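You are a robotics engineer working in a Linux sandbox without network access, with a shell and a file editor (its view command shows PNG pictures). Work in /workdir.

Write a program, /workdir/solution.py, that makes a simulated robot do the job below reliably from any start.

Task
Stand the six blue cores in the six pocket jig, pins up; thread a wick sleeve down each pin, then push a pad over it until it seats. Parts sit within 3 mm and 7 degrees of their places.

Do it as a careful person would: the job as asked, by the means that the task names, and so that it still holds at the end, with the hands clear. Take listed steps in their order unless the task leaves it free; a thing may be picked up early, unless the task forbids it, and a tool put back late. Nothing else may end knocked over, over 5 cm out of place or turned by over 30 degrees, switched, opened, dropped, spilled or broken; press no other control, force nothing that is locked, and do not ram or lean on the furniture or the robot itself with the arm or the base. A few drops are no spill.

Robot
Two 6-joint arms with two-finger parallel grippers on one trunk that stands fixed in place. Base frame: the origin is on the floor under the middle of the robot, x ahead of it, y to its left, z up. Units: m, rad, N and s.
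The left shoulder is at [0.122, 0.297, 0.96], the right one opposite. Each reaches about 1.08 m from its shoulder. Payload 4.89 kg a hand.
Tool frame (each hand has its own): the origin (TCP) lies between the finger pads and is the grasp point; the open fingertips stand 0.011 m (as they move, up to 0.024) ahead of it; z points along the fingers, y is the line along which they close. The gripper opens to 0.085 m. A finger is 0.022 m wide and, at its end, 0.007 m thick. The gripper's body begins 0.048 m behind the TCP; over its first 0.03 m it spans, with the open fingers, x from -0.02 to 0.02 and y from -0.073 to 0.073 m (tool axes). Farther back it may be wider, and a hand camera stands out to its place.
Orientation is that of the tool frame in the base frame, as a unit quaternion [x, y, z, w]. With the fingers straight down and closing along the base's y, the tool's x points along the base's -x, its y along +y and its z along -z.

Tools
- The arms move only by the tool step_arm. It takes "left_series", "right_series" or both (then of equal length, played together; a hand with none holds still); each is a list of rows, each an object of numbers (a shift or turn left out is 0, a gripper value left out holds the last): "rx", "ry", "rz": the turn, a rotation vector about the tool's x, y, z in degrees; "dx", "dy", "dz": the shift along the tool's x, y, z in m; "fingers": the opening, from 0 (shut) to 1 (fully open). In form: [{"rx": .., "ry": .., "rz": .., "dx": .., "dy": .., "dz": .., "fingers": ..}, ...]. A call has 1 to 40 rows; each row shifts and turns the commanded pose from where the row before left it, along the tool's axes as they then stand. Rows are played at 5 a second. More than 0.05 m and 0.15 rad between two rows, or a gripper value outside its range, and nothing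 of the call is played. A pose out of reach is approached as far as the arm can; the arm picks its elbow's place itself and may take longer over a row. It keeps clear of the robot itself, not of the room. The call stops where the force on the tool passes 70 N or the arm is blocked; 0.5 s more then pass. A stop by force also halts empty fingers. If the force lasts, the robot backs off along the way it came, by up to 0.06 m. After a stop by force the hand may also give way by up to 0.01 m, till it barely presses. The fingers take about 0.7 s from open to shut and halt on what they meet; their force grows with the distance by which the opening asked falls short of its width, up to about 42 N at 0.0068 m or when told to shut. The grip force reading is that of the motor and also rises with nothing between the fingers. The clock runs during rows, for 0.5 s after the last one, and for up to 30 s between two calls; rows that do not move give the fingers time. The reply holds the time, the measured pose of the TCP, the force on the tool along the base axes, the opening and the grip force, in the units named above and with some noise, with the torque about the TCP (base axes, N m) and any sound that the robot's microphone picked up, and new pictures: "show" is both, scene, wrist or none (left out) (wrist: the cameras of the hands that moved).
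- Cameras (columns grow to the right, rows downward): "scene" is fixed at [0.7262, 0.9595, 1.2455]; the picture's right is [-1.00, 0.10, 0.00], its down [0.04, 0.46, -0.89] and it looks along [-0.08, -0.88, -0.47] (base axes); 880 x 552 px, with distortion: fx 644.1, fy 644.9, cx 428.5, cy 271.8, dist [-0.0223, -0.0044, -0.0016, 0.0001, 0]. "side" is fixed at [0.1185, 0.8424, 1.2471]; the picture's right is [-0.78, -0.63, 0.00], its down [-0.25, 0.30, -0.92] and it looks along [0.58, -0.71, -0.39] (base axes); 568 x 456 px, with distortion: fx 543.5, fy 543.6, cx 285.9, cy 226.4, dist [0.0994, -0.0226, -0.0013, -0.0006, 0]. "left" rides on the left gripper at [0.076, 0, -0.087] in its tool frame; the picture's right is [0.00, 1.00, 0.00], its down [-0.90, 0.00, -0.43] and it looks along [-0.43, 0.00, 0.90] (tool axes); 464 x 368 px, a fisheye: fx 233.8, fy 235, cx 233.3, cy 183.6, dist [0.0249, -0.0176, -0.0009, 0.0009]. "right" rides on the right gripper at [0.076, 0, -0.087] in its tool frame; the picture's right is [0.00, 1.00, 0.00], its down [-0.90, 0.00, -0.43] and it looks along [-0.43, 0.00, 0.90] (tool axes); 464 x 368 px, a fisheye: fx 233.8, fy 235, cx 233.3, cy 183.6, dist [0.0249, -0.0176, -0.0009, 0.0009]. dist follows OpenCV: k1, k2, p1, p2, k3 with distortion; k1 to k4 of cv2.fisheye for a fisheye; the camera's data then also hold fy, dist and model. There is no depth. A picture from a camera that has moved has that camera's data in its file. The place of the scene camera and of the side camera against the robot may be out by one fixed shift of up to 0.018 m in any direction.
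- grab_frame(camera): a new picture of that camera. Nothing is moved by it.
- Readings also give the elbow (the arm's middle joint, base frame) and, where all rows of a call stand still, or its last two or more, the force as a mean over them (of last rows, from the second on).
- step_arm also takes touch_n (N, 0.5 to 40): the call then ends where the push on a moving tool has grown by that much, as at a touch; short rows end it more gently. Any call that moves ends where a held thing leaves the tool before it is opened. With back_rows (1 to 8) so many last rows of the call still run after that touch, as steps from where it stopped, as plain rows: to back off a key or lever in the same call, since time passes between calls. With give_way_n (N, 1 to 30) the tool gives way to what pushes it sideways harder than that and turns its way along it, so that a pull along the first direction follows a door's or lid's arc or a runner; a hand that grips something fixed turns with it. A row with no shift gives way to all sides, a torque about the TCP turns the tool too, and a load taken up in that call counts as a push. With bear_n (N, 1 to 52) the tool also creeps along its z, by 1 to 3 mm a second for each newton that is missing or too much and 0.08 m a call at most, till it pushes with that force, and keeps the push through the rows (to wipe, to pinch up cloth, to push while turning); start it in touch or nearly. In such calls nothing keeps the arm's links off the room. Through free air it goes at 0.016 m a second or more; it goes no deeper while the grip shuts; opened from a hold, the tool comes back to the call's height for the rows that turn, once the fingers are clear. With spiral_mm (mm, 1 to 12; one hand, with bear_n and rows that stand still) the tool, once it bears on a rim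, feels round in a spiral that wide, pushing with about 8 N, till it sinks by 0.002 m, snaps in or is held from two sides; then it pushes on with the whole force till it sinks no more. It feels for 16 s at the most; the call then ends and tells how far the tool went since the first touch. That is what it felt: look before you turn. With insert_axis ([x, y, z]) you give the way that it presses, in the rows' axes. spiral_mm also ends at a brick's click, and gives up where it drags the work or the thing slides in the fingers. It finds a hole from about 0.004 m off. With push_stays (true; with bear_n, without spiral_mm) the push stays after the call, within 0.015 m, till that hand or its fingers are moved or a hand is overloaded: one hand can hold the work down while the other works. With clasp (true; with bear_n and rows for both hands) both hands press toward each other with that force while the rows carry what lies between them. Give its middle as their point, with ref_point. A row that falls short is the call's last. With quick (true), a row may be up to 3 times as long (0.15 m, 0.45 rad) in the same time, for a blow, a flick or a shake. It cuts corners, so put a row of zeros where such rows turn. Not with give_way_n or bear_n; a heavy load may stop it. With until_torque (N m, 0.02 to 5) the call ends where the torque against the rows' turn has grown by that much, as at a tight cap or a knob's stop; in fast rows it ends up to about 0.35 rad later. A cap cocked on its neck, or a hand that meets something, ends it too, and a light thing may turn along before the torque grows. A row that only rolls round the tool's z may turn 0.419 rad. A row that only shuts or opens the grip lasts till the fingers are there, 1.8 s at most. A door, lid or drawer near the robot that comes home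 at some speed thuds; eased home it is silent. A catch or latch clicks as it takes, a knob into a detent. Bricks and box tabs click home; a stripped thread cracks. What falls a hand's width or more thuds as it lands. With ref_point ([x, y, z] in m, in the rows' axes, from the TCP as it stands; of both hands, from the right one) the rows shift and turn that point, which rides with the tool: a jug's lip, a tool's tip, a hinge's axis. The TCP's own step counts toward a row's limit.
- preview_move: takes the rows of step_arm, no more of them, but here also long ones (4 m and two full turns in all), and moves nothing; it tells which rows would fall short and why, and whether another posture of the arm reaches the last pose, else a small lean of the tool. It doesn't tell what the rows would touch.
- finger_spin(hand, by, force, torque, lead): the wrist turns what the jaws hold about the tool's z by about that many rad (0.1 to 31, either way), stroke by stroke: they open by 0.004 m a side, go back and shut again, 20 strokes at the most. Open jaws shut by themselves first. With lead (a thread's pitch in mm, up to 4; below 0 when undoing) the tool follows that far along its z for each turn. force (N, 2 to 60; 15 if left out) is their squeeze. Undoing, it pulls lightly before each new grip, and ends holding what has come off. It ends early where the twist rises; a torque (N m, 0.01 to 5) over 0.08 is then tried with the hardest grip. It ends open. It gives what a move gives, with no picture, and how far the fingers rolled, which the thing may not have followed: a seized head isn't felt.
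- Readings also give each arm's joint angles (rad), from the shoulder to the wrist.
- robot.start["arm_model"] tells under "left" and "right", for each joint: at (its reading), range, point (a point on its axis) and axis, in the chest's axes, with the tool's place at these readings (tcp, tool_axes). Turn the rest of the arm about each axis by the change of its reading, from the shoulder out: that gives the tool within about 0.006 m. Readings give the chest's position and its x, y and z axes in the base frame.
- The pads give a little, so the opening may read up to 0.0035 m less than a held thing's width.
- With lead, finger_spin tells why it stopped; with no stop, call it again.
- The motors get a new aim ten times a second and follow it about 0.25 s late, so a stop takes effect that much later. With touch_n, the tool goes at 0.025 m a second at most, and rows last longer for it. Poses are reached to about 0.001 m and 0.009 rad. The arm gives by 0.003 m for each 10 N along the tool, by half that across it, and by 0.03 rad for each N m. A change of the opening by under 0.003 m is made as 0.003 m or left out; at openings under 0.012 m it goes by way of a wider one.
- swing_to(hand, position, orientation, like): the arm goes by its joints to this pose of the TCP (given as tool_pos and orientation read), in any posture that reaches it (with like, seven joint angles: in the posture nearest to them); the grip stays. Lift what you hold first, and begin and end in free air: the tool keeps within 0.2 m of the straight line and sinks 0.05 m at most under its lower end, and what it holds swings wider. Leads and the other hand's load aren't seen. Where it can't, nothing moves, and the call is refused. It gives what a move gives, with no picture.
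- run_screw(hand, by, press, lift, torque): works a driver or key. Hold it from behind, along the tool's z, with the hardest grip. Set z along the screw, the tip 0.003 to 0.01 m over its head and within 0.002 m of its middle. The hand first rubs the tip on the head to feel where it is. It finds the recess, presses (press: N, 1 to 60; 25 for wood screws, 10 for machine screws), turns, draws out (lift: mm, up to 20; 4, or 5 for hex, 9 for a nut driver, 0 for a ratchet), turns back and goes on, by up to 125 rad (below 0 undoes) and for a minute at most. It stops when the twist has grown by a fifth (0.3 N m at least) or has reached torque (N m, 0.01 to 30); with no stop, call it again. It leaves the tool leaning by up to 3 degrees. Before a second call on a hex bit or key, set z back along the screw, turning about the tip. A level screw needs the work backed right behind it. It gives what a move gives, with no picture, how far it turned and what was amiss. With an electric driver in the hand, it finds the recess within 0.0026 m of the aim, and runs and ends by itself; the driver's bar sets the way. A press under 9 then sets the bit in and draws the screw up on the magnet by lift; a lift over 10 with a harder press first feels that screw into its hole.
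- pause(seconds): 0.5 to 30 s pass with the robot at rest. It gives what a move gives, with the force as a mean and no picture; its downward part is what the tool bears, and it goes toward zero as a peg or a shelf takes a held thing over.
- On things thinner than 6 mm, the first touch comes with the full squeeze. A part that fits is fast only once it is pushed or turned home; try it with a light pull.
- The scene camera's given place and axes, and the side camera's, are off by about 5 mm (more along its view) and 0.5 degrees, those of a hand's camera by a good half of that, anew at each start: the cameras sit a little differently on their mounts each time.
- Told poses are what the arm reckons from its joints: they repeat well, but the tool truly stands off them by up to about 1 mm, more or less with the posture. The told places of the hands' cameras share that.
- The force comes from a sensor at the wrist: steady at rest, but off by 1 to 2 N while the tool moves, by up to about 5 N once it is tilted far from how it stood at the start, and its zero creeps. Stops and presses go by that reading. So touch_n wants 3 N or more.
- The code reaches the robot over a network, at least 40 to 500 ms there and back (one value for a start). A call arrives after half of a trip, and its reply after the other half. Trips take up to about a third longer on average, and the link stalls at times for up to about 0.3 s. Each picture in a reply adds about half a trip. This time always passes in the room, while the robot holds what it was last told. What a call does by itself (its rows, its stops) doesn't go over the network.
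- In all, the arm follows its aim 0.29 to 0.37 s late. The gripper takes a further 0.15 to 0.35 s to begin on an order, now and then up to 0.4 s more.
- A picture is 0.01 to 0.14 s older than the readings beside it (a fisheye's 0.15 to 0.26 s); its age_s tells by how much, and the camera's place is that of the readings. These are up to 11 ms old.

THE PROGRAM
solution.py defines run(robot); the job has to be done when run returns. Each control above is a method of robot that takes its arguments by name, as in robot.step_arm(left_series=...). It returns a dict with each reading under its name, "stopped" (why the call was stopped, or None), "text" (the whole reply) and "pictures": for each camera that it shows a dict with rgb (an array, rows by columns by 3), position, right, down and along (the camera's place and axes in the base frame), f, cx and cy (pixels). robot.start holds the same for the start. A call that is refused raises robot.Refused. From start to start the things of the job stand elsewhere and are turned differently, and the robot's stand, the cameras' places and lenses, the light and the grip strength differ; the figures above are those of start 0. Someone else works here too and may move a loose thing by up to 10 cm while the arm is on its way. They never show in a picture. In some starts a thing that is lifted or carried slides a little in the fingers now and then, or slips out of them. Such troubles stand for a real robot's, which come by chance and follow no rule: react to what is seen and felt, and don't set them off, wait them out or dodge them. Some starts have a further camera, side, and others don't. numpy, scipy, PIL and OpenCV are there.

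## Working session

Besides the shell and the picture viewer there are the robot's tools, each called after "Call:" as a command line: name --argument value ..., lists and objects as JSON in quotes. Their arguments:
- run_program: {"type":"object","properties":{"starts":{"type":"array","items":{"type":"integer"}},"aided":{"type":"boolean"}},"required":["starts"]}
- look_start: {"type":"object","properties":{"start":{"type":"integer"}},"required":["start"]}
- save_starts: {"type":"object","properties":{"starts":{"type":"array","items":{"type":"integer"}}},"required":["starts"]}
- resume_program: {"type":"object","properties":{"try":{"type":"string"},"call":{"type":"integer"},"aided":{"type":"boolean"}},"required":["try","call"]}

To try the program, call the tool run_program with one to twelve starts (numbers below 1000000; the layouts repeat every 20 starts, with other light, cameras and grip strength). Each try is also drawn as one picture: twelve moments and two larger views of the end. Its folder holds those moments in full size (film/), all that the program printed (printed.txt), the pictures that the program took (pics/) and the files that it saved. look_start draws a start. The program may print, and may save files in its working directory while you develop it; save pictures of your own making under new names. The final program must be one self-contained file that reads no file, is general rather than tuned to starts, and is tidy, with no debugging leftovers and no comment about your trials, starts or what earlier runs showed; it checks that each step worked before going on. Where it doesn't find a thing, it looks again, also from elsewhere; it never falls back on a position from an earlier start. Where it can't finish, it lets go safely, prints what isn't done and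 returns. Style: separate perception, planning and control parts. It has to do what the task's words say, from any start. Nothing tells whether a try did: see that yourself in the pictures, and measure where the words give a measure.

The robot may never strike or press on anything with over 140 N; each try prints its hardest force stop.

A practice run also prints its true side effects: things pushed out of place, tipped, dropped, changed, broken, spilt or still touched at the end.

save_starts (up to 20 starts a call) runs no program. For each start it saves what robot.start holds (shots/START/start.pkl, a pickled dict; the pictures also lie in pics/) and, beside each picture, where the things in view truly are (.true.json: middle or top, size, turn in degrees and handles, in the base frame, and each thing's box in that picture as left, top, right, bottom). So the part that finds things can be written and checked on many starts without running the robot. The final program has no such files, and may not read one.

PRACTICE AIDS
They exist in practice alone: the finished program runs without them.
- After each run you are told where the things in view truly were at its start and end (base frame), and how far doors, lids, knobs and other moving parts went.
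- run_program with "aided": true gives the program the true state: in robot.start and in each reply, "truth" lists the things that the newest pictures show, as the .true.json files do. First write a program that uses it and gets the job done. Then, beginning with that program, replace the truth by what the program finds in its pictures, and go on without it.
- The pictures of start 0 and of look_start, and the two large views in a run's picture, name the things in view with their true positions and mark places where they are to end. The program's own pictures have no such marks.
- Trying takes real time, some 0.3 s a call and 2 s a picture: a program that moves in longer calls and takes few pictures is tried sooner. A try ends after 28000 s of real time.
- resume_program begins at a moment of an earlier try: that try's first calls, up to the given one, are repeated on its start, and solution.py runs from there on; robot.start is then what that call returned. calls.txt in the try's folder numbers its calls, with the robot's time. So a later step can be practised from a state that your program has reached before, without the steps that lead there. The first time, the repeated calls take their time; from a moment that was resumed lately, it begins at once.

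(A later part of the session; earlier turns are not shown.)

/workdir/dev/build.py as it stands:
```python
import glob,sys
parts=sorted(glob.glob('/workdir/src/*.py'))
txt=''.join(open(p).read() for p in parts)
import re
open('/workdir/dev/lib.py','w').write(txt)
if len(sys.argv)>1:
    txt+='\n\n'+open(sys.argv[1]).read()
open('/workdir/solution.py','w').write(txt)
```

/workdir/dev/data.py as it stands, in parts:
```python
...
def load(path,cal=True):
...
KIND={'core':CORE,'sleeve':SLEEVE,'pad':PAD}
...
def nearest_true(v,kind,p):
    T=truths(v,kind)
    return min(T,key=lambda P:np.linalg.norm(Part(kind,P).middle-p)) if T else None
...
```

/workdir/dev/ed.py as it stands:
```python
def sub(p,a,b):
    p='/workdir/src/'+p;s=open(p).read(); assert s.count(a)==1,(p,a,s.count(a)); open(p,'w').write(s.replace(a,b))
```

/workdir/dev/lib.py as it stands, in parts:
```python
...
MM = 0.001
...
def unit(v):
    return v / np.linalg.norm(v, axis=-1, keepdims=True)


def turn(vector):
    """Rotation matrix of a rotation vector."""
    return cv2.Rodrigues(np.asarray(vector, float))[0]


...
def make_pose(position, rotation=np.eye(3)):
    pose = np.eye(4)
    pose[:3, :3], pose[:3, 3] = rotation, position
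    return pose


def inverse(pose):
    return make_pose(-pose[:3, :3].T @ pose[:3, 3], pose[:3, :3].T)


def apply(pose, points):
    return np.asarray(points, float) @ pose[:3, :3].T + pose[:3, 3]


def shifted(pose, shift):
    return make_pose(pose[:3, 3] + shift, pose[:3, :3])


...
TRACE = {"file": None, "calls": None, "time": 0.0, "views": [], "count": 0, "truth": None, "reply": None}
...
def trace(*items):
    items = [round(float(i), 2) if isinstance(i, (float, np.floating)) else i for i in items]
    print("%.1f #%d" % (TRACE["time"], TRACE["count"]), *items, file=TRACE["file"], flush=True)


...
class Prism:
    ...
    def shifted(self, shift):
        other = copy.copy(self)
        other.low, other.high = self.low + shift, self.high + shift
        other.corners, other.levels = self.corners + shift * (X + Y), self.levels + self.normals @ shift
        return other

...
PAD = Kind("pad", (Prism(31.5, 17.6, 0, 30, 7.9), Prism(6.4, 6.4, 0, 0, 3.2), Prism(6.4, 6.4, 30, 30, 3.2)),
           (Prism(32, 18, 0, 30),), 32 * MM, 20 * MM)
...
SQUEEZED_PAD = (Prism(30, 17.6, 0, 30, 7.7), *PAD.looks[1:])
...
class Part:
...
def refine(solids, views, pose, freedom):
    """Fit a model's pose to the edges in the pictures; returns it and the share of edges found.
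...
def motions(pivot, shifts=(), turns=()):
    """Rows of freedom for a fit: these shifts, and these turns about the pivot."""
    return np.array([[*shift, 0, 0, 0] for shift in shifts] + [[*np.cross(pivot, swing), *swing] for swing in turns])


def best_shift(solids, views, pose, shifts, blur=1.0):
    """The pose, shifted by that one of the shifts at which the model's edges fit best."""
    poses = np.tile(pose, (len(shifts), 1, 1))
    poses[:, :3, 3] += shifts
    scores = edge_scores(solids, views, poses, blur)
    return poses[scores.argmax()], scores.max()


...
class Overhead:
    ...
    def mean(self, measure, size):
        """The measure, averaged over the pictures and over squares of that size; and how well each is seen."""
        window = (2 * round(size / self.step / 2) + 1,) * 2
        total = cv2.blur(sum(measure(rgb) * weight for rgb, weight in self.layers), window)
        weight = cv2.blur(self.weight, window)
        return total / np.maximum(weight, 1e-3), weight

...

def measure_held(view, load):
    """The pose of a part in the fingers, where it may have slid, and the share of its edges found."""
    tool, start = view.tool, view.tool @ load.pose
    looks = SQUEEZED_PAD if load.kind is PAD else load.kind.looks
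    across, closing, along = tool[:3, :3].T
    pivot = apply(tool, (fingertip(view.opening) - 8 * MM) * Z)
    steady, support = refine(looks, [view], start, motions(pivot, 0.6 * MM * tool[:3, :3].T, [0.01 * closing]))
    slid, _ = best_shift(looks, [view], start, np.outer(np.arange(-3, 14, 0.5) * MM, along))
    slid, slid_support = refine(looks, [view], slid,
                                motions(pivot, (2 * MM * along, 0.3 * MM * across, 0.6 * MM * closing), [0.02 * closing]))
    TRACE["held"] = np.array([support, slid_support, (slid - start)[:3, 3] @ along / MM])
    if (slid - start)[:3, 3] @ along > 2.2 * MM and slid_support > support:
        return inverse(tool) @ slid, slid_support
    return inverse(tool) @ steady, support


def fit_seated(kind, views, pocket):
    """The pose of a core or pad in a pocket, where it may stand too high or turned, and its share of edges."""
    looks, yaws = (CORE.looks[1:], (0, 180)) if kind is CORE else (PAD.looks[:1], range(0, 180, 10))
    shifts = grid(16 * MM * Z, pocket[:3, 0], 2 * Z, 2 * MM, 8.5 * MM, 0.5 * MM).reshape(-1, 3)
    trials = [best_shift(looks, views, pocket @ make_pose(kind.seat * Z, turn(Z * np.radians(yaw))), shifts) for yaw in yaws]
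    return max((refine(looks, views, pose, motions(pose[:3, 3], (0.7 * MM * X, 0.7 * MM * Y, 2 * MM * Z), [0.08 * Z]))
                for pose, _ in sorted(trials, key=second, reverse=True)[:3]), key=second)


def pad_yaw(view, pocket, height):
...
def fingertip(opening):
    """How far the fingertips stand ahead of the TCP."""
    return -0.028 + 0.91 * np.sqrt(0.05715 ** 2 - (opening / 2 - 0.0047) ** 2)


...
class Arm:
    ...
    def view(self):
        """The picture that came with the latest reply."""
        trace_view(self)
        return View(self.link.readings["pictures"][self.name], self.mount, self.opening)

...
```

View /tmp/m.png

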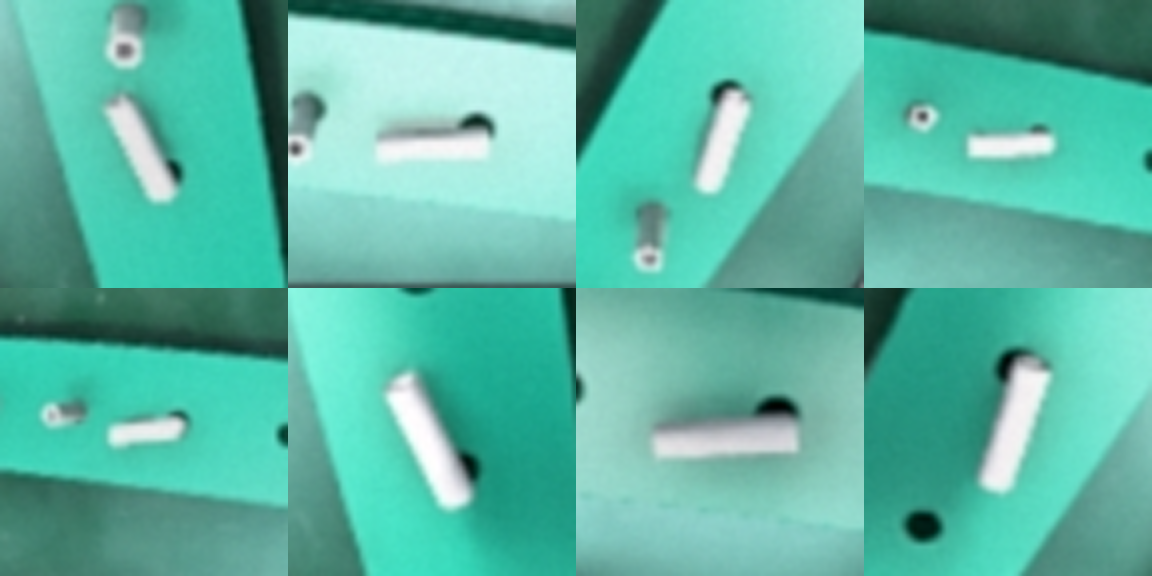

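```bash
cd /workdir && for s in 14 0 11 8; do grep -B3 "seems to have moved" runs/018_start$s/trace.txt | grep -E "confirm|transfer|inspect.*True" | cut -c1-140; done; echo; python3 - <<'E'
import re,glob,numpy as np
for kind in('core','sleeve','pad'):
  for typ in (0,1):
    A=[];B=[]
    for f in glob.glob('/workdir/runs/018_start*/trace.txt'):
        k=None
        for l in open(f):
            if ' transfer ' in l: k=l.split()[3];S=l.split()[5]=='None'
            m=re.search(r'confirm ([\d.]+) \[(.*?)\] T:\[(.*?)\]',l)
            if m and k==kind and S==typ:
                d=np.array(m.group(2).split(),float);T=np.array(m.group(3).split(),float)
                if np.abs(T).max()<6 and np.abs(T+d).max()<6: A.append([float(m.group(1)),np.hypot(*d[:2]),np.hypot(*T[:2]),np.hypot(*(T+d)[:2]),T[2]])
    A=np.array(A)
    if len(A): print(kind,'shift' if typ else 'seat',len(A),'support min %.2f med %.2f'%(A[:,0].min(),np.median(A[:,0])),'corr rms %.2f'%np.sqrt((A[:,1]**2).mean()),'err after %.2f max %.1f before %.2f max %.1f'%(np.sqrt((A[:,2]**2).mean()),A[:,2].max(),np.sqrt((A[:,3]**2).mean()),A[:,3].max()),'z %.2f %.2f'%(A[:,4].mean(),A[:,4].std()))
E
n=$(grep -n "core did not go" runs/018_start6/trace.txt | head -1 | cut -d: -f1); sed -n "$((n-23)),$((n))p" runs/018_start6/trace.txt | grep -v jig | cut -c1-140; for s in 0 9 8 13 25 22 3 6 11 14; do awk '/ transfer /{k=$4} /  insert/{ if(k=="core") {gsub(/\[/,"[ ");gsub(/\]/," ]"); printf "%.0f ", $7}}' runs/018_start$s/trace.txt; echo -n "| "; done
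```

```text
715.9 #196   inspect pad True 3 0.53 T:[ 0.4 -0.6  0.1] yaw 123/124 tilt 90/90 [0.53 0.54 0.83 0.42]
715.9 #196 transfer pad left 0 [-60.05 110.25   8.73] tool z [ 0.59  0.39 -0.71] x [-0.59 -0.39 -0.71] 32.0 42.0 [0. 0. 0.]
723.9 #197   confirm 0.49 [2.21 1.3  0.  ] T:[-1.8 -1.9  0.1] yaw 123/124 tilt 90/90
1092.1 #301   inspect pad True 3 0.45 T:[-0.7 -0.6  0.1] yaw -99/83 tilt 90/90 [0.45 0.46 1.22 0.48]
1092.1 #301 transfer pad right 3 [-315.92  161.09    8.73] tool z [-0.7   0.09 -0.71] x [ 0.7  -0.09 -0.71] 32.0 42.0 [0. 0. 0.]
1104.4 #303   confirm 0.61 [-1.97  1.49  0.  ] T:[ 1.3 -1.8  0.1] yaw -99/82 tilt 90/90
1118.2 #306   inspect pad True 3 0.47 T:[-0.7 -0.5  0.1] yaw -99/83 tilt 90/90 [0.47 0.49 0.85 0.58]
1118.2 #306 transfer pad right 3 [-316.04  161.12    8.73] tool z [-0.7   0.09 -0.71] x [ 0.7  -0.09 -0.71] 32.0 42.0 [0. 0. 0.]
1130.2 #308   confirm 0.6 [-1.78  1.45  0.  ] T:[ 1.2 -1.4  0.1] yaw -99/81 tilt 90/90
77.3 #19   inspect pad True 3 0.41 T:[-66.8 -14.7   0. ] yaw 137/32 tilt 90/90 [0.41 0.41 1.98 0.11]
77.3 #19 transfer pad right None [-195.65   13.35    8.73] tool z [-0.  0. -1.] x [-0.53  0.85  0.  ] 32.0 42.0 [0. 0. 0.]
81.1 #20   confirm 0.09 [-2.32 -2.75  0.  ] T:[-64.5 -12.    0. ] yaw 137/32 tilt 90/90
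630.3 #201 transfer pad right 5 [-51.5  140.2    8.73] tool z [ 0.69  0.16 -0.71] x [-0.69 -0.16 -0.71] 32.0 42.0 [0. 0. 0.]
642.2 #203   confirm 0.12 [ 3.93 -2.24  0.  ] T:[  35.3 -133.4    0.2] yaw -93/103 tilt 90/90
146.4 #36   inspect core True 3 0.53 T:[-0.3  0.7 -0. ] yaw -92/-92 tilt 86/86 [ 0.53  0.55  1.09 -0.39]
146.4 #36 transfer core left 1 [362.22 -68.64  13.08] tool z [ 0.66 -0.03 -0.75] x [ 0.75 -0.03  0.66] 28.0 35.0 [0. 0. 0.]
156.3 #37   confirm 0.04 [-2.    2.49  0.  ] T:[  0.7 -58.   -0. ] yaw -97/-93 tilt 86/86

core seat 61 support min 0.46 med 0.61 corr rms 1.13 err after 1.19 max 2.4 before 0.84 max 2.1 z -0.48 0.48
core shift 9 support min 0.48 med 0.56 corr rms 0.39 err after 1.04 max 1.8 before 1.01 max 1.3 z -0.72 0.53
sleeve seat 62 support min 0.41 med 0.52 corr rms 0.83 err after 0.99 max 2.2 before 0.76 max 1.9 z -0.15 0.19
pad seat 51 support min 0.43 med 0.53 corr rms 1.27 err after 1.43 max 2.6 before 0.78 max 1.4 z -0.13 0.45
pad shift 7 support min 0.58 med 0.67 corr rms 0.93 err after 0.98 max 1.8 before 0.59 max 0.9 z -0.14 0.66
463.3 #117 transfer core left 4 [289.54 149.92  10.47] tool z [ 0.72 -0.03 -0.69] x [-0.69 -0.01 -0.72] 28.0 38.0 [0. 0. 0.]
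469.3 #118   confirm 0.48 [-0.88  0.5   0.  ] T:[ 2.2  0.7 -1.4] yaw -90/-90 tilt 86/86
473.5 #119   down [ 0.    0.49 -0.67]
484.1 #122   held [ 0.32  0.34 -0.56] [-0.21 -0.18 -0.16] 27.5 T:[ 2.4 -0.  -1.2] yaw 90/90 tilt 0/0
487.2 #123   insert [-1.01  0.06  4.62] [-1.7, -0.1, -2.1] 27.5
490.3 #124   held [0.31 0.32 0.17] [ 0.01 -0.07  0.03] 27.5 T:[ 1.6  0.  -1.8] yaw 90/90 tilt 1/0
493.3 #125   insert [-0.71 -0.09  5.21] [-3.6, 0.9, 0.5] 27.5
496.4 #126   held [0.34 0.32 3.57] [-0.23  0.11 -0.2 ] 27.5 T:[ 2.6  0.3 -0.9] yaw 90/90 tilt 0/0
499.1 #127   insert [ 0.5  -0.23  4.81] [-0.5, 0.7, -1.6] 27.5
502.2 #128   held [0.31 0.29 0.83] [ 0.27 -0.04  0.24] 27.5 T:[ 2.1  0.2 -1. ] yaw 90/90 tilt 1/0
505.2 #129   insert [-0.22 -0.57  7.16] [-1.0, 0.4, -1.1] 27.5
508.2 #130   held [0.32 0.31 3.53] [-0.08  0.06 -0.06] 27.5 T:[ 2.2  0.6 -1.7] yaw 90/90 tilt 0/0
511.4 #131   insert [-0.9  -1.13  3.93] [-1.7, -1.2, -3.0] 27.5
514.5 #132   held [0.31 0.3  3.74] [-0.15  0.03 -0.12] 27.5 T:[ 2.5  0.5 -1.7] yaw 90/90 tilt 0/0
517.4 #133   insert [-0.46  0.1   5.74] [-0.3, 1.3, -1.0] 27.5
524.9 #134   held [0.33 0.49 3.85] [-0.1  -0.19  3.85] 27.5 T:[-0.6  0.3  0.9] yaw -90/-91 tilt 86/85
529.1 #135   laid -0.28
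531.9 #137 SETBACK a core did not go into pocket 5
-1 -0 3 1 3 4 | 1 4 -0 4 -0 4 | 4 4 4 3 4 1 -0 | -1 4 -0 -0 0 -0 | 3 -1 6 6 6 4 3 0 3 | 4 -0 4 -0 1 -0 | 4 4 4 -0 -0 0 | -1 3 -0 3 5 5 5 7 4 6 0 -0 | -0 6 6 4 -0 3 -1 3 | 2 0 3 -1 0 0 | 
```

```bash
cd /workdir/dev && cp lib.py lib_old.py && python3 - <<'E'
from ed import sub
s=open('/workdir/src/16_measure.py').read()
a=s.index('def measure_held');b=s.index('def fit_seated')
s=s[:a]+'''def measure_held(view, load):
    """The pose of a part in the fingers, and the share of its edges found.

    One picture does not tell depth: a part that shows well out of place is taken to have slid along the
    fingers, any other to be off across the line of sight. A pad's roll about its bore is left out.
    """
    tool, start = view.tool, view.tool @ load.pose
    looks, rolls = (SQUEEZED_PAD, (0, 7, -7, 14, -14)) if load.kind is PAD else (load.kind.looks, [0])
    across, closing, along = tool[:3, :3].T
    pivot = apply(tool, (fingertip(view.opening) - 8 * MM) * Z)
    trials = []
    for roll in (make_pose(0, turn(Z * angle)) for angle in np.radians(rolls)):
        trials.append((roll, *best_shift(looks, [view], start @ roll, np.outer(np.arange(-4, 14, 0.5) * MM, along))))
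    roll, slid, _ = max(trials, key=lambda trial: trial[-1])
    steady, support = refine(looks, [view], start @ roll, motions(pivot, 0.6 * MM * tool[:3, :3].T, [0.01 * closing]))
    slid, slid_support = refine(looks, [view], slid,
                                motions(pivot, (2 * MM * along, 0.3 * MM * across, 0.6 * MM * closing), [0.02 * closing]))
    slide, sight = (slid - start)[:3, 3], unit(pivot - view.eye)
    TRACE["held"] = np.array([support, slid_support, slide @ along / MM, np.degrees(np.arcsin(roll[1, 0]))])
    if slid_support > support and abs(slide @ along) > 2.2 * MM:
        steady, support = slid if slide @ along > 0 else shifted(slid, -(slide @ sight) * sight), slid_support
    return inverse(tool) @ steady @ inverse(roll), support


'''+s[b:]
open('/workdir/src/16_measure.py','w').write(s)
E
cd .. && python3 dev/build.py dev/exp_job.py && cat > dev/t_held2.py <<'E'
from data import *
import lib_old
def cases(runs):
    for r in runs:
        V,M,J=load(r);S=pickle.load(open(r+'/log.pkl','rb'))['states']
        call={round(float(l.split()[1]),1):int(l.split()[0]) for l in open(r+'/moves.txt')}
        for v in V:
            if v.tag.split()[0] in('entry','lifted','threaded','lay'):
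                n=call.get(round(v.time,1));L=n and S[n-1]['load'][v.hand]
                if L: yield r,n,v,Part(KIND[L[0]],L[1])
if __name__=='__main__':
  R={}
  for r,n,v,ld in cases(sorted(sum((glob.glob('/workdir/runs/%s_start*'%a) for a in sys.argv[1:]),[]))):
    kind=ld.kind;P=nearest_true(v,kind,v.tool[:3,3])
    if P is None: continue
    c=Part(kind,P).middle
    if np.linalg.norm(c-apply(v.tool,ld.middle))>0.015 or not v.tag.startswith(('entry','threaded')): continue
    f,s=measure_held(v,ld);h=TRACE['held']
    fo,so=lib_old.measure_held(v,lib_old.Part(getattr(lib_old,kind.name.upper()),ld.pose))
    e=[(c-Part(kind,v.tool@p).middle)*1000 for p in(ld.pose,fo,f)]
    key=kind.name,'high' if v.tool[2,0]>0.05 else 'low'
    R.setdefault(key,[]).append([*(np.hypot(*x[:2]) for x in e),e[2][0],e[2][2],so,s])
    if (np.hypot(*e[2][:2])>1.9 or s<0.33) and len(R[key])<400: print(r[-8:],n,key,v.tag,e[0].round(1),e[1].round(1),e[2].round(1),'%.2f'%so,h)
  for k,a in R.items():
    a=np.array(a);print(k,len(a),'rms prior/old/new',np.sqrt((a[:,:3]**2).mean(0)),'x',a[:,3].mean().round(2),a[:,3].std().round(2),'z',a[:,4].mean().round(2),a[:,4].std().round(2),'sup',np.percentile(a[:,5:],[2,10,50],axis=0).T.ravel())
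E
cd dev; python3 t_held2.py 018 017 | cut -c1-170
```

```text
7_start1 50 ('core', 'high') entry core 0 [-1.8  1.6 -0.2] [-2.   1.6 -0.1] [-2.   1.6 -0.1] 0.52 [0.52 0.56 0.18 0.  ]
7_start1 170 ('sleeve', 'low') entry sleeve 1 [ 1.1 -0.2 -0.3] [ 1.  -0.1 -0.4] [ 1.  -0.1 -0.4] 0.26 [ 0.26  0.32 -0.94  0.  ]
7_start1 172 ('sleeve', 'low') entry sleeve 1 [ 1.  -0.3 -0.8] [ 0.8 -0.3 -0.9] [ 0.8 -0.3 -0.9] 0.31 [ 0.31  0.37 -1.    0.  ]
7_start1 193 ('sleeve', 'low') entry sleeve 4 [ 0.6 -0.1 -0.4] [ 0.4  0.  -0.6] [ 0.4  0.  -0.6] 0.30 [ 0.3   0.34 -0.87  0.  ]
7_start1 219 ('sleeve', 'low') entry sleeve 2 [-0.8 -0.1 -1. ] [-0.8 -0.1 -1. ] [-0.8 -0.1 -1. ] 0.29 [ 0.29  0.31 -0.94  0.  ]
_start22 90 ('core', 'low') entry core 2 [ 2.5 -0.1 -0.2] [ 2.2 -0.3  0.1] [ 2.2 -0.3  0.1] 0.36 [0.36 0.36 0.7  0.  ]
_start22 106 ('core', 'high') entry core 3 [-1.7 -0.6 -0.6] [-1.9 -0.7 -0.5] [-1.9 -0.7 -0.5] 0.38 [0.38 0.4  0.04 0.  ]
_start22 150 ('sleeve', 'low') entry sleeve 5 [ 0.9 -0.2  0.6] [ 0.6 -0.1  0.4] [ 0.6 -0.1  0.4] 0.30 [ 0.3   0.4  -1.31  0.  ]
_start22 172 ('sleeve', 'low') entry sleeve 3 [ 0.2  0.4 -0.2] [ 0.   0.4 -0.3] [ 0.   0.4 -0.3] 0.30 [ 0.3   0.33 -1.06  0.  ]
_start22 174 ('sleeve', 'low') entry sleeve 3 [ 0.3  0.5 -0.4] [ 0.3  0.5 -0.5] [ 0.3  0.5 -0.5] 0.29 [ 0.29  0.34 -0.92  0.  ]
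_start22 197 ('sleeve', 'low') entry sleeve 1 [-0.5  0.2 -0.2] [-0.6  0.2 -0.3] [-0.6  0.2 -0.3] 0.23 [ 0.23  0.26 -0.93  0.  ]
_start22 206 ('sleeve', 'low') entry sleeve 0 [ 0.4  0.1 -0.4] [ 0.1  0.1 -0.5] [ 0.1  0.1 -0.5] 0.32 [ 0.32  0.42 -1.2   0.  ]
_start22 222 ('pad', 'low') entry pad 0 [-1.9 -0.   1.1] [-2.1  0.1  1.2] [-2.1  0.1  1.2] 0.61 [0.61 0.63 0.32 0.  ]
_start22 224 ('pad', 'low') threaded [-1.9 -0.3  1.3] [-2.1 -0.3  1.3] [-2.  -0.4  1.5] 0.55 [  0.51   0.61  -1.88 -14.  ]
_start22 315 ('pad', 'low') entry pad 3 [ 3.   0.1 -1. ] [ 2.9  0.1 -1. ] [ 2.9  0.1 -1. ] 0.63 [0.63 0.63 0.06 0.  ]
_start22 317 ('pad', 'low') threaded [ 3.   0.  -1.4] [ 2.8 -0.2 -1. ] [ 2.9 -0.1 -0.8] 0.43 [ 0.39  0.34  3.57 14.  ]
_start22 469 ('pad', 'low') threaded [ 1.9  0.4 -6.1] [-4.8  0.4  1.1] [-4.9  0.4  1.2] 0.37 [ 0.11  0.36  9.76 -7.  ]
7_start4 106 ('sleeve', 'low') entry sleeve 1 [ 0.5 -0.6  0.5] [ 0.3 -0.6  0.4] [ 0.3 -0.6  0.4] 0.31 [ 0.31  0.32 -0.85  0.  ]
7_start4 129 ('sleeve', 'low') entry sleeve 4 [ 0.9 -0.   0.6] [ 0.8 -0.   0.6] [ 0.8 -0.   0.6] 0.29 [ 0.29  0.37 -0.95  0.  ]
7_start4 131 ('sleeve', 'low') entry sleeve 4 [ 0.5 -0.8  0.5] [ 0.3 -0.9  0.4] [ 0.3 -0.9  0.4] 0.31 [ 0.31  0.38 -1.28  0.  ]
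7_start4 155 ('sleeve', 'low') entry sleeve 2 [-0.1  0.2  1.3] [-0.4  0.2  1.1] [-0.4  0.2  1.1] 0.30 [ 0.3   0.39 -1.32  0.  ]
7_start4 228 ('pad', 'low') entry pad 3 [ 3.9 -0.4 -0.1] [ 3.7 -0.5 -0.5] [ 3.7 -0.5 -0.5] 0.59 [ 0.59  0.6  -0.74  0.  ]
7_start4 230 ('pad', 'low') threaded [3.7 0.4 0.2] [3.7 0.4 0. ] [ 3.3  0.3 -1.3] 0.29 [ 0.29  0.34 -2.62  0.  ]
7_start6 90 ('core', 'low') entry core 1 [ 2.4  0.4 -0.2] [ 2.2 -0.  -0.1] [ 2.2 -0.  -0.1] 0.43 [0.43 0.43 0.26 0.  ]
7_start6 163 ('core', 'high') entry core 4 [ 1.5 -0.1  0.6] [ 1.  -0.3  0.6] [ 1.  -0.3  0.6] 0.28 [0.28 0.33 0.84 0.  ]
7_start6 207 ('sleeve', 'low') entry sleeve 5 [1.5 0.3 0.6] [1.1 0.4 0.4] [1.1 0.4 0.4] 0.30 [ 0.3   0.48 -1.72  0.  ]
7_start6 209 ('sleeve', 'low') entry sleeve 5 [1.8 0.2 0.2] [ 1.4  0.2 -0. ] [ 1.4  0.2 -0. ] 0.31 [ 0.31  0.48 -1.68  0.  ]
8_start0 55 ('core', 'high') entry core 0 [ 0.5  1.5 -0.2] [-1.7  1.4  2.1] [-1.9  1.4  2.3] 0.49 [0.44 0.46 3.49 0.  ]
8_start0 76 ('core', 'high') entry core 2 [-1.6  1.3  0.2] [-1.9  1.4  0.2] [-1.9  1.4  0.2] 0.34 [0.34 0.37 0.24 0.  ]
8_start0 151 ('sleeve', 'low') entry sleeve 4 [ 0.4  0.2 -0.3] [ 0.2  0.1 -0.4] [ 0.2  0.1 -0.4] 0.24 [ 0.24  0.31 -1.    0.  ]
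8_start0 153 ('sleeve', 'low') entry sleeve 4 [ 0.7 -0.3  0.4] [ 0.5 -0.4  0.2] [ 0.5 -0.4  0.2] 0.25 [ 0.25  0.31 -1.16  0.  ]
8_start0 155 ('sleeve', 'low') entry sleeve 4 [0.  0.3 0.2] [-0.2  0.3  0. ] [-0.2  0.3  0. ] 0.32 [ 0.32  0.39 -0.99  0.  ]
8_start0 176 ('sleeve', 'low') entry sleeve 2 [ 0.3  0.5 -0.1] [ 0.1  0.4 -0.3] [ 0.1  0.4 -0.3] 0.25 [ 0.25  0.33 -1.62  0.  ]
8_start0 178 ('sleeve', 'low') entry sleeve 2 [1.  0.2 0.1] [ 0.7  0.1 -0.1] [ 0.7  0.1 -0.1] 0.26 [ 0.26  0.34 -1.7   0.  ]
8_start0 337 ('pad', 'low') entry pad 5 [-3.5  0.6  0.6] [-3.7  0.5  0.6] [-3.9  0.5  0.5] 0.55 [ 0.51  0.48 -0.13 14.  ]
8_start0 339 ('pad', 'low') threaded [-3.6  0.1  0.9] [-3.7  0.1  0.9] [-3.9  0.1  0.8] 0.56 [ 0.6   0.6  -0.09 14.  ]
_start11 38 ('core', 'low') entry core 1 [ 2.8 -0.4  1.5] [ 2.6 -1.   0.7] [ 2.6 -1.   0.7] 0.34 [ 0.34  0.32 -1.11  0.  ]
_start11 40 ('core', 'low') entry core 1 [ 2.8 -1.6 -0.3] [ 2.6 -1.7 -0.5] [ 2.6 -1.7 -0.5] 0.35 [ 0.35  0.34 -0.01  0.  ]
_start11 42 ('core', 'low') entry core 1 [ 2.2 -1.4  0.1] [ 1.9 -1.5  0.1] [ 1.9 -1.5  0.1] 0.37 [0.37 0.37 0.07 0.  ]
_start11 72 ('core', 'low') entry core 4 [ 0.1 -0.5  1.1] [-0.1 -0.5  0.6] [-0.1 -0.5  0.6] 0.33 [ 0.33  0.33 -0.69  0.  ]
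_start11 117 ('sleeve', 'low') entry sleeve 4 [ 1.4  0.1 -0.4] [ 1.1  0.1 -0.6] [ 1.1  0.1 -0.6] 0.31 [ 0.31  0.4  -1.32  0.  ]
_start13 152 ('sleeve', 'low') entry sleeve 5 [ 1.3 -0.5  0.2] [ 1.  -0.4 -0.1] [ 1.  -0.4 -0.1] 0.26 [ 0.26  0.42 -1.85  0.  ]
_start13 161 ('sleeve', 'low') entry sleeve 4 [ 1.4 -0.5 -0.1] [ 1.1 -0.5 -0.4] [ 1.1 -0.5 -0.4] 0.26 [ 0.26  0.4  -1.55  0.  ]
_start14 147 ('sleeve', 'low') entry sleeve 1 [ 0.2 -0.5  0.2] [ 0.1 -0.5  0.2] [ 0.1 -0.5  0.2] 0.27 [ 0.27  0.32 -1.08  0.  ]
_start14 159 ('sleeve', 'low') entry sleeve 2 [ 0.5 -0.4 -0. ] [ 0.3 -0.3 -0.1] [ 0.3 -0.3 -0.1] 0.31 [ 0.31  0.37 -1.07  0.  ]
_start14 189 ('sleeve', 'low') entry sleeve 3 [ 0.8  0.4 -0.2] [ 0.7  0.4 -0.3] [ 0.7  0.4 -0.3] 0.27 [ 0.27  0.41 -1.52  0.  ]
_start14 234 ('pad', 'high') entry pad 2 [ 1.4 -1.5  0.7] [-1.2 -1.6  2.9] [-1.2 -1.6  2.9] 0.50 [0.37 0.5  3.56 0.  ]
_start14 236 ('pad', 'high') threaded [-1.1 -1.5  3.1] [-1.1 -1.6  3. ] [-1.1 -1.6  3. ] 0.51 [ 0.51  0.51 -0.13  0.  ]
_start14 286 ('pad', 'high') threaded [-0.1 -2.   1.2] [-0.  -1.9  1.1] [-0.  -1.9  1.1] 0.54 [ 0.54  0.54 -0.07  0.  ]
_start14 320 ('pad', 'high') threaded [ 0.7 -1.8 -0.3] [ 0.6 -1.8 -0.4] [ 0.6 -1.8 -0.4] 0.52 [0.52 0.52 0.1  0.  ]
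_start22 86 ('core', 'high') entry core 4 [-2.1 -0.1  2.7] [-2.3 -0.3  2.7] [-2.3 -0.3  2.7] 0.35 [ 0.35  0.43 -0.46  0.  ]
_start22 141 ('sleeve', 'low') entry sleeve 2 [-0.4  0.1 -0.4] [-0.5  0.1 -0.5] [-0.5  0.1 -0.5] 0.33 [ 0.33  0.32 -0.83  0.  ]
_start22 153 ('sleeve', 'low') entry sleeve 1 [-0.4  0.1 -0.3] [-0.4  0.2 -0.4] [-0.4  0.2 -0.4] 0.31 [ 0.31  0.31 -0.3   0.  ]
_start22 155 ('sleeve', 'low') entry sleeve 1 [-0.8 -0.3  0.2] [-0.8 -0.2  0.2] [-0.8 -0.2  0.2] 0.32 [ 0.32  0.32 -0.25  0.  ]
_start22 195 ('pad', 'high') entry pad 1 [-2.3 -0.8  0.4] [-1.8 -0.7  0.3] [-1.8 -0.7  0.3] 0.59 [ 0.59  0.67 -1.19  0.  ]
_start22 215 ('pad', 'high') entry pad 2 [-0.9 -0.4  2.7] [-2.  -0.4  2.4] [-2.  -0.4  2.4] 0.49 [0.49 0.51 2.13 0.  ]
_start22 217 ('pad', 'high') threaded [-2.3 -0.8  2.6] [-2.4 -0.8  2.4] [-2.4 -0.8  2.4] 0.50 [0.5  0.51 0.08 0.  ]
_start25 145 ('sleeve', 'low') entry sleeve 5 [ 0.1  0.6 -0.2] [-0.2  0.5 -0.4] [-0.2  0.5 -0.4] 0.32 [ 0.32  0.4  -1.34  0.  ]
_start25 154 ('sleeve', 'low') entry sleeve 4 [ 0.2  0.6 -0.8] [-0.   0.6 -1. ] [-0.   0.6 -1. ] 0.28 [ 0.28  0.34 -1.16  0.  ]
_start25 156 ('sleeve', 'low') entry sleeve 4 [-0.5 -0.  -0.8] [-0.7 -0.1 -1. ] [-0.7 -0.1 -1. ] 0.29 [ 0.29  0.35 -0.98  0.  ]
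_start25 158 ('sleeve', 'low') entry sleeve 4 [-0.2  0.2 -0.5] [-0.4  0.2 -0.6] [-0.4  0.2 -0.6] 0.26 [ 0.26  0.36 -1.24  0.  ]
_start25 171 ('sleeve', 'low') entry sleeve 3 [ 1.6 -0.1 -1.1] [ 1.3 -0.2 -1.3] [ 1.3 -0.2 -1.3] 0.29 [ 0.29  0.36 -2.02  0.  ]
_start25 198 ('sleeve', 'low') entry sleeve 2 [ 1.   0.  -0.2] [ 1.   0.  -0.2] [ 1.   0.  -0.2] 0.28 [ 0.28  0.38 -1.3   0.  ]
_start25 307 ('pad', 'high') entry pad 2 [1.4 1.8 1.3] [1.1 1.8 1.2] [1.1 1.8 1.2] 0.52 [0.52 0.52 0.46 0.  ]
_start25 338 ('pad', 'high') threaded [0.  2.1 1.1] [0.1 2.  0.9] [0.1 2.  0.9] 0.57 [ 0.57  0.57 -0.1   0.  ]
8_start3 175 ('sleeve', 'low') entry sleeve 5 [0.4 0.4 0.2] [0.2 0.4 0. ] [0.2 0.4 0. ] 0.25 [ 0.25  0.38 -1.94  0.  ]
8_start3 177 ('sleeve', 'low') entry sleeve 5 [ 1.3 -0.1 -0. ] [ 1.1 -0.1 -0.2] [ 1.1 -0.1 -0.2] 0.27 [ 0.27  0.4  -1.96  0.  ]
8_start3 198 ('sleeve', 'low') entry sleeve 3 [ 0.7 -0.1 -0.7] [ 0.6 -0.1 -0.8] [ 0.6 -0.1 -0.8] 0.28 [ 0.28  0.31 -1.08  0.  ]
8_start6 75 ('core', 'high') entry core 2 [ 1.9 -0.6 -0.6] [ 0.9 -0.7 -0.7] [ 0.9 -0.7 -0.7] 0.31 [0.31 0.38 2.18 0.  ]
8_start6 122 ('core', 'high') entry core 4 [ 2.6 -0.5 -1.2] [ 2.9 -0.6 -1.2] [ 2.9 -0.6 -1.2] 0.32 [ 0.32  0.34 -0.51  0.  ]
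8_start6 124 ('core', 'high') entry core 4 [ 2.1 -0.6 -1.6] [ 2.1 -0.6 -1.6] [ 2.1 -0.6 -1.6] 0.31 [0.31 0.32 0.17 0.  ]
8_start6 126 ('core', 'high') entry core 4 [ 2.5 -0.6 -0.8] [ 2.9 -0.4 -0.8] [ 2.9 -0.4 -0.8] 0.34 [0.34 0.32 3.57 0.  ]
8_start6 128 ('core', 'high') entry core 4 [ 2.9 -0.2 -0.7] [ 2.5 -0.3 -0.7] [ 2.5 -0.3 -0.7] 0.31 [0.31 0.29 0.83 0.  ]
8_start6 130 ('core', 'high') entry core 4 [ 2.5 -0.2 -1.6] [ 2.6 -0.1 -1.6] [ 2.6 -0.1 -1.6] 0.32 [ 0.32  0.32 -0.42  0.  ]
8_start6 132 ('core', 'high') entry core 4 [ 2.7 -0.3 -1.5] [ 3.  -0.3 -1.5] [ 3.  -0.3 -1.5] 0.31 [0.31 0.29 3.79 0.  ]
8_start6 145 ('core', 'high') entry core 4 [ 2.3 -0.   0.1] [1.1 0.1 0.2] [1.1 0.1 0.2] 0.30 [0.3  0.31 2.14 0.  ]
8_start6 180 ('sleeve', 'low') entry sleeve 3 [ 1.6 -0.3  1.1] [ 1.4 -0.4  1. ] [ 1.4 -0.4  1. ] 0.19 [ 0.19  0.37 -2.    0.  ]
8_start6 262 ('pad', 'high') entry pad 1 [ 1.6 -1.1 -0.3] [ 1.2 -1.2 -0.4] [ 1.4 -1.3 -0.4] 0.37 [0.48 0.5  0.55 7.  ]
8_start8 106 ('core', 'high') entry core 5 [-1.2 -0.3  0.7] [-1.9 -0.3  0.7] [-1.9 -0.3  0.7] 0.49 [0.49 0.53 1.49 0.  ]
8_start8 165 ('sleeve', 'low') entry sleeve 2 [0.4 0.3 0.3] [0.3 0.2 0.2] [0.3 0.2 0.2] 0.29 [ 0.29  0.34 -0.91  0.  ]
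8_start8 174 ('sleeve', 'low') entry sleeve 1 [-0.8  0.5  0.4] [-0.8  0.6  0.4] [-0.8  0.6  0.4] 0.33 [0.33 0.33 0.02 0.  ]
8_start8 188 ('pad', 'high') entry pad 0 [-1.9  0.1  1.4] [-1.9  0.   1.1] [-1.9  0.   1.1] 0.64 [ 0.64  0.63 -0.15  0.  ]
8_start8 190 ('pad', 'high') threaded [-2.  -0.   1.6] [-1.9 -0.1  1.3] [-1.9 -0.1  1.3] 0.65 [ 0.65  0.65 -0.26  0.  ]
8_start9 111 ('core', 'high') entry core 3 [ 0.2 -1.1  1.3] [-0.3 -1.3  1.2] [-0.3 -1.3  1.2] 0.32 [0.32 0.3  1.03 0.  ]
8_start9 143 ('sleeve', 'low') entry sleeve 2 [0.7 0.4 0.2] [0.5 0.4 0.1] [0.5 0.4 0.1] 0.32 [ 0.32  0.37 -1.58  0.  ]
8_start9 152 ('sleeve', 'low') entry sleeve 3 [1.  0.3 0.1] [ 0.8  0.2 -0. ] [ 0.8  0.2 -0. ] 0.17 [ 0.17  0.39 -1.81  0.  ]
8_start9 164 ('sleeve', 'low') entry sleeve 5 [ 0.7 -0.5  0.5] [ 0.5 -0.4  0.3] [ 0.5 -0.4  0.3] 0.19 [ 0.19  0.44 -1.75  0.  ]
8_start9 166 ('sleeve', 'low') entry sleeve 5 [ 0.7 -0.3  0.4] [ 0.5 -0.3  0.3] [ 0.5 -0.3  0.3] 0.20 [ 0.2   0.45 -1.71  0.  ]
8_start9 175 ('sleeve', 'low') entry sleeve 4 [ 0.3 -0.2  0.4] [ 0.1 -0.2  0.2] [ 0.1 -0.2  0.2] 0.23 [ 0.23  0.38 -1.47  0.  ]
('core', 'high') 40 rms prior/old/new [1.76 1.73 1.74] x 0.27 1.46 z -0.49 1.05 sup [0.3  0.31 0.37 0.3  0.31 0.37]
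('core', 'low') 87 rms prior/old/new [1.09 1.11 1.11] x -0.1 0.94 z 0.15 0.67 sup [0.33 0.35 0.41 0.33 0.35 0.41]
('sleeve', 'low') 112 rms prior/old/new [0.88 0.78 0.77] x 0.29 0.62 z -0.13 0.51 sup [0.19 0.26 0.34 0.19 0.26 0.34]
('pad', 'low') 34 rms prior/old/new [1.9  1.9  1.91] x -0.29 1.86 z -0.09 0.78 sup [0.33 0.4  0.53 0.36 0.39 0.51]
('pad', 'high') 104 rms prior/old/new [1.48 1.26 1.31] x -0.01 0.95 z 0.86 1.2 sup [0.25 0.27 0.5  0.38 0.44 0.5 ]
```

```bash
cd /workdir; ls; ls src dev runs | head -120; wc -l src/*.py
```

```text
dev
old
pics
runs
shots
solution.py
src
start0
dev:
__pycache__
aid.py
ba0.py
base.py
build.py
cache.py
cal_cache
cam.py
data.py
ed.py
exp_aided.py
exp_core.py
exp_head.py
exp_job.py
exp_pad.py
exp_pad2.py
exp_sleeve.py
exp_survey.py
exp_x.py
layouts.pkl
layouts.py
lib.py
lib_old.py
mk_worlds.py
mont.py
plot.py
stat_held.py
stat_pad.py
stat_slide.py
t_bin.py
t_cal.py
t_dbg.py
t_dbg2.py
t_dbg3.py
t_dbg4.py
t_find.py
t_fing.py
t_fit.py
t_held.py
t_held2.py
t_hover.py
t_lean.py
t_nook.py
t_nook2.py
t_plan.py
t_shape.py
t_sl.py
t_stack.py
t_stack0.py
t_stack2.py
t_stack3.py
t_stack4.py
t_tray.py

runs:
002_start0
003_start0
004_start0
005_start0
006_start14
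006_start6
006_start8
006_start9
007_start6
008_start0
008_start1
008_start10
008_start2
008_start3
008_start4
008_start5
008_start7
008_start8
008_start9
009_start11
009_start12
009_start13
009_start14
009_start15
009_start16
009_start17
009_start18
009_start19
010_start4
011_start4
012_start4
013_start4
014_start4
015_start4
016_start21
016_start22
016_start25
016_start28
016_start30
016_start31
016_start34
016_start37
016_start39
016_start47
017_start1
017_start22
017_start4
017_start6
018_start0
018_start11
018_start13
018_start14
018_start22
018_start25
018_start3
018_start6
018_start8
018_start9

src:
00_head.py
01_trace.py
05_parts.py
10_cam.py
    68 src/00_head.py
    46 src/01_trace.py
   137 src/05_parts.py
   133 src/10_cam.py
   109 src/11_fit.py
    97 src/12_jig.py
   194 src/14_find.py
    78 src/16_measure.py
    86 src/30_kin.py
    36 src/31_hand.py
   111 src/32_world.py
   285 src/34_plan.py
   166 src/50_arm.py
   155 src/60_scout.py
   230 src/62_handler.py
   106 src/70_job.py
  2037 total
```

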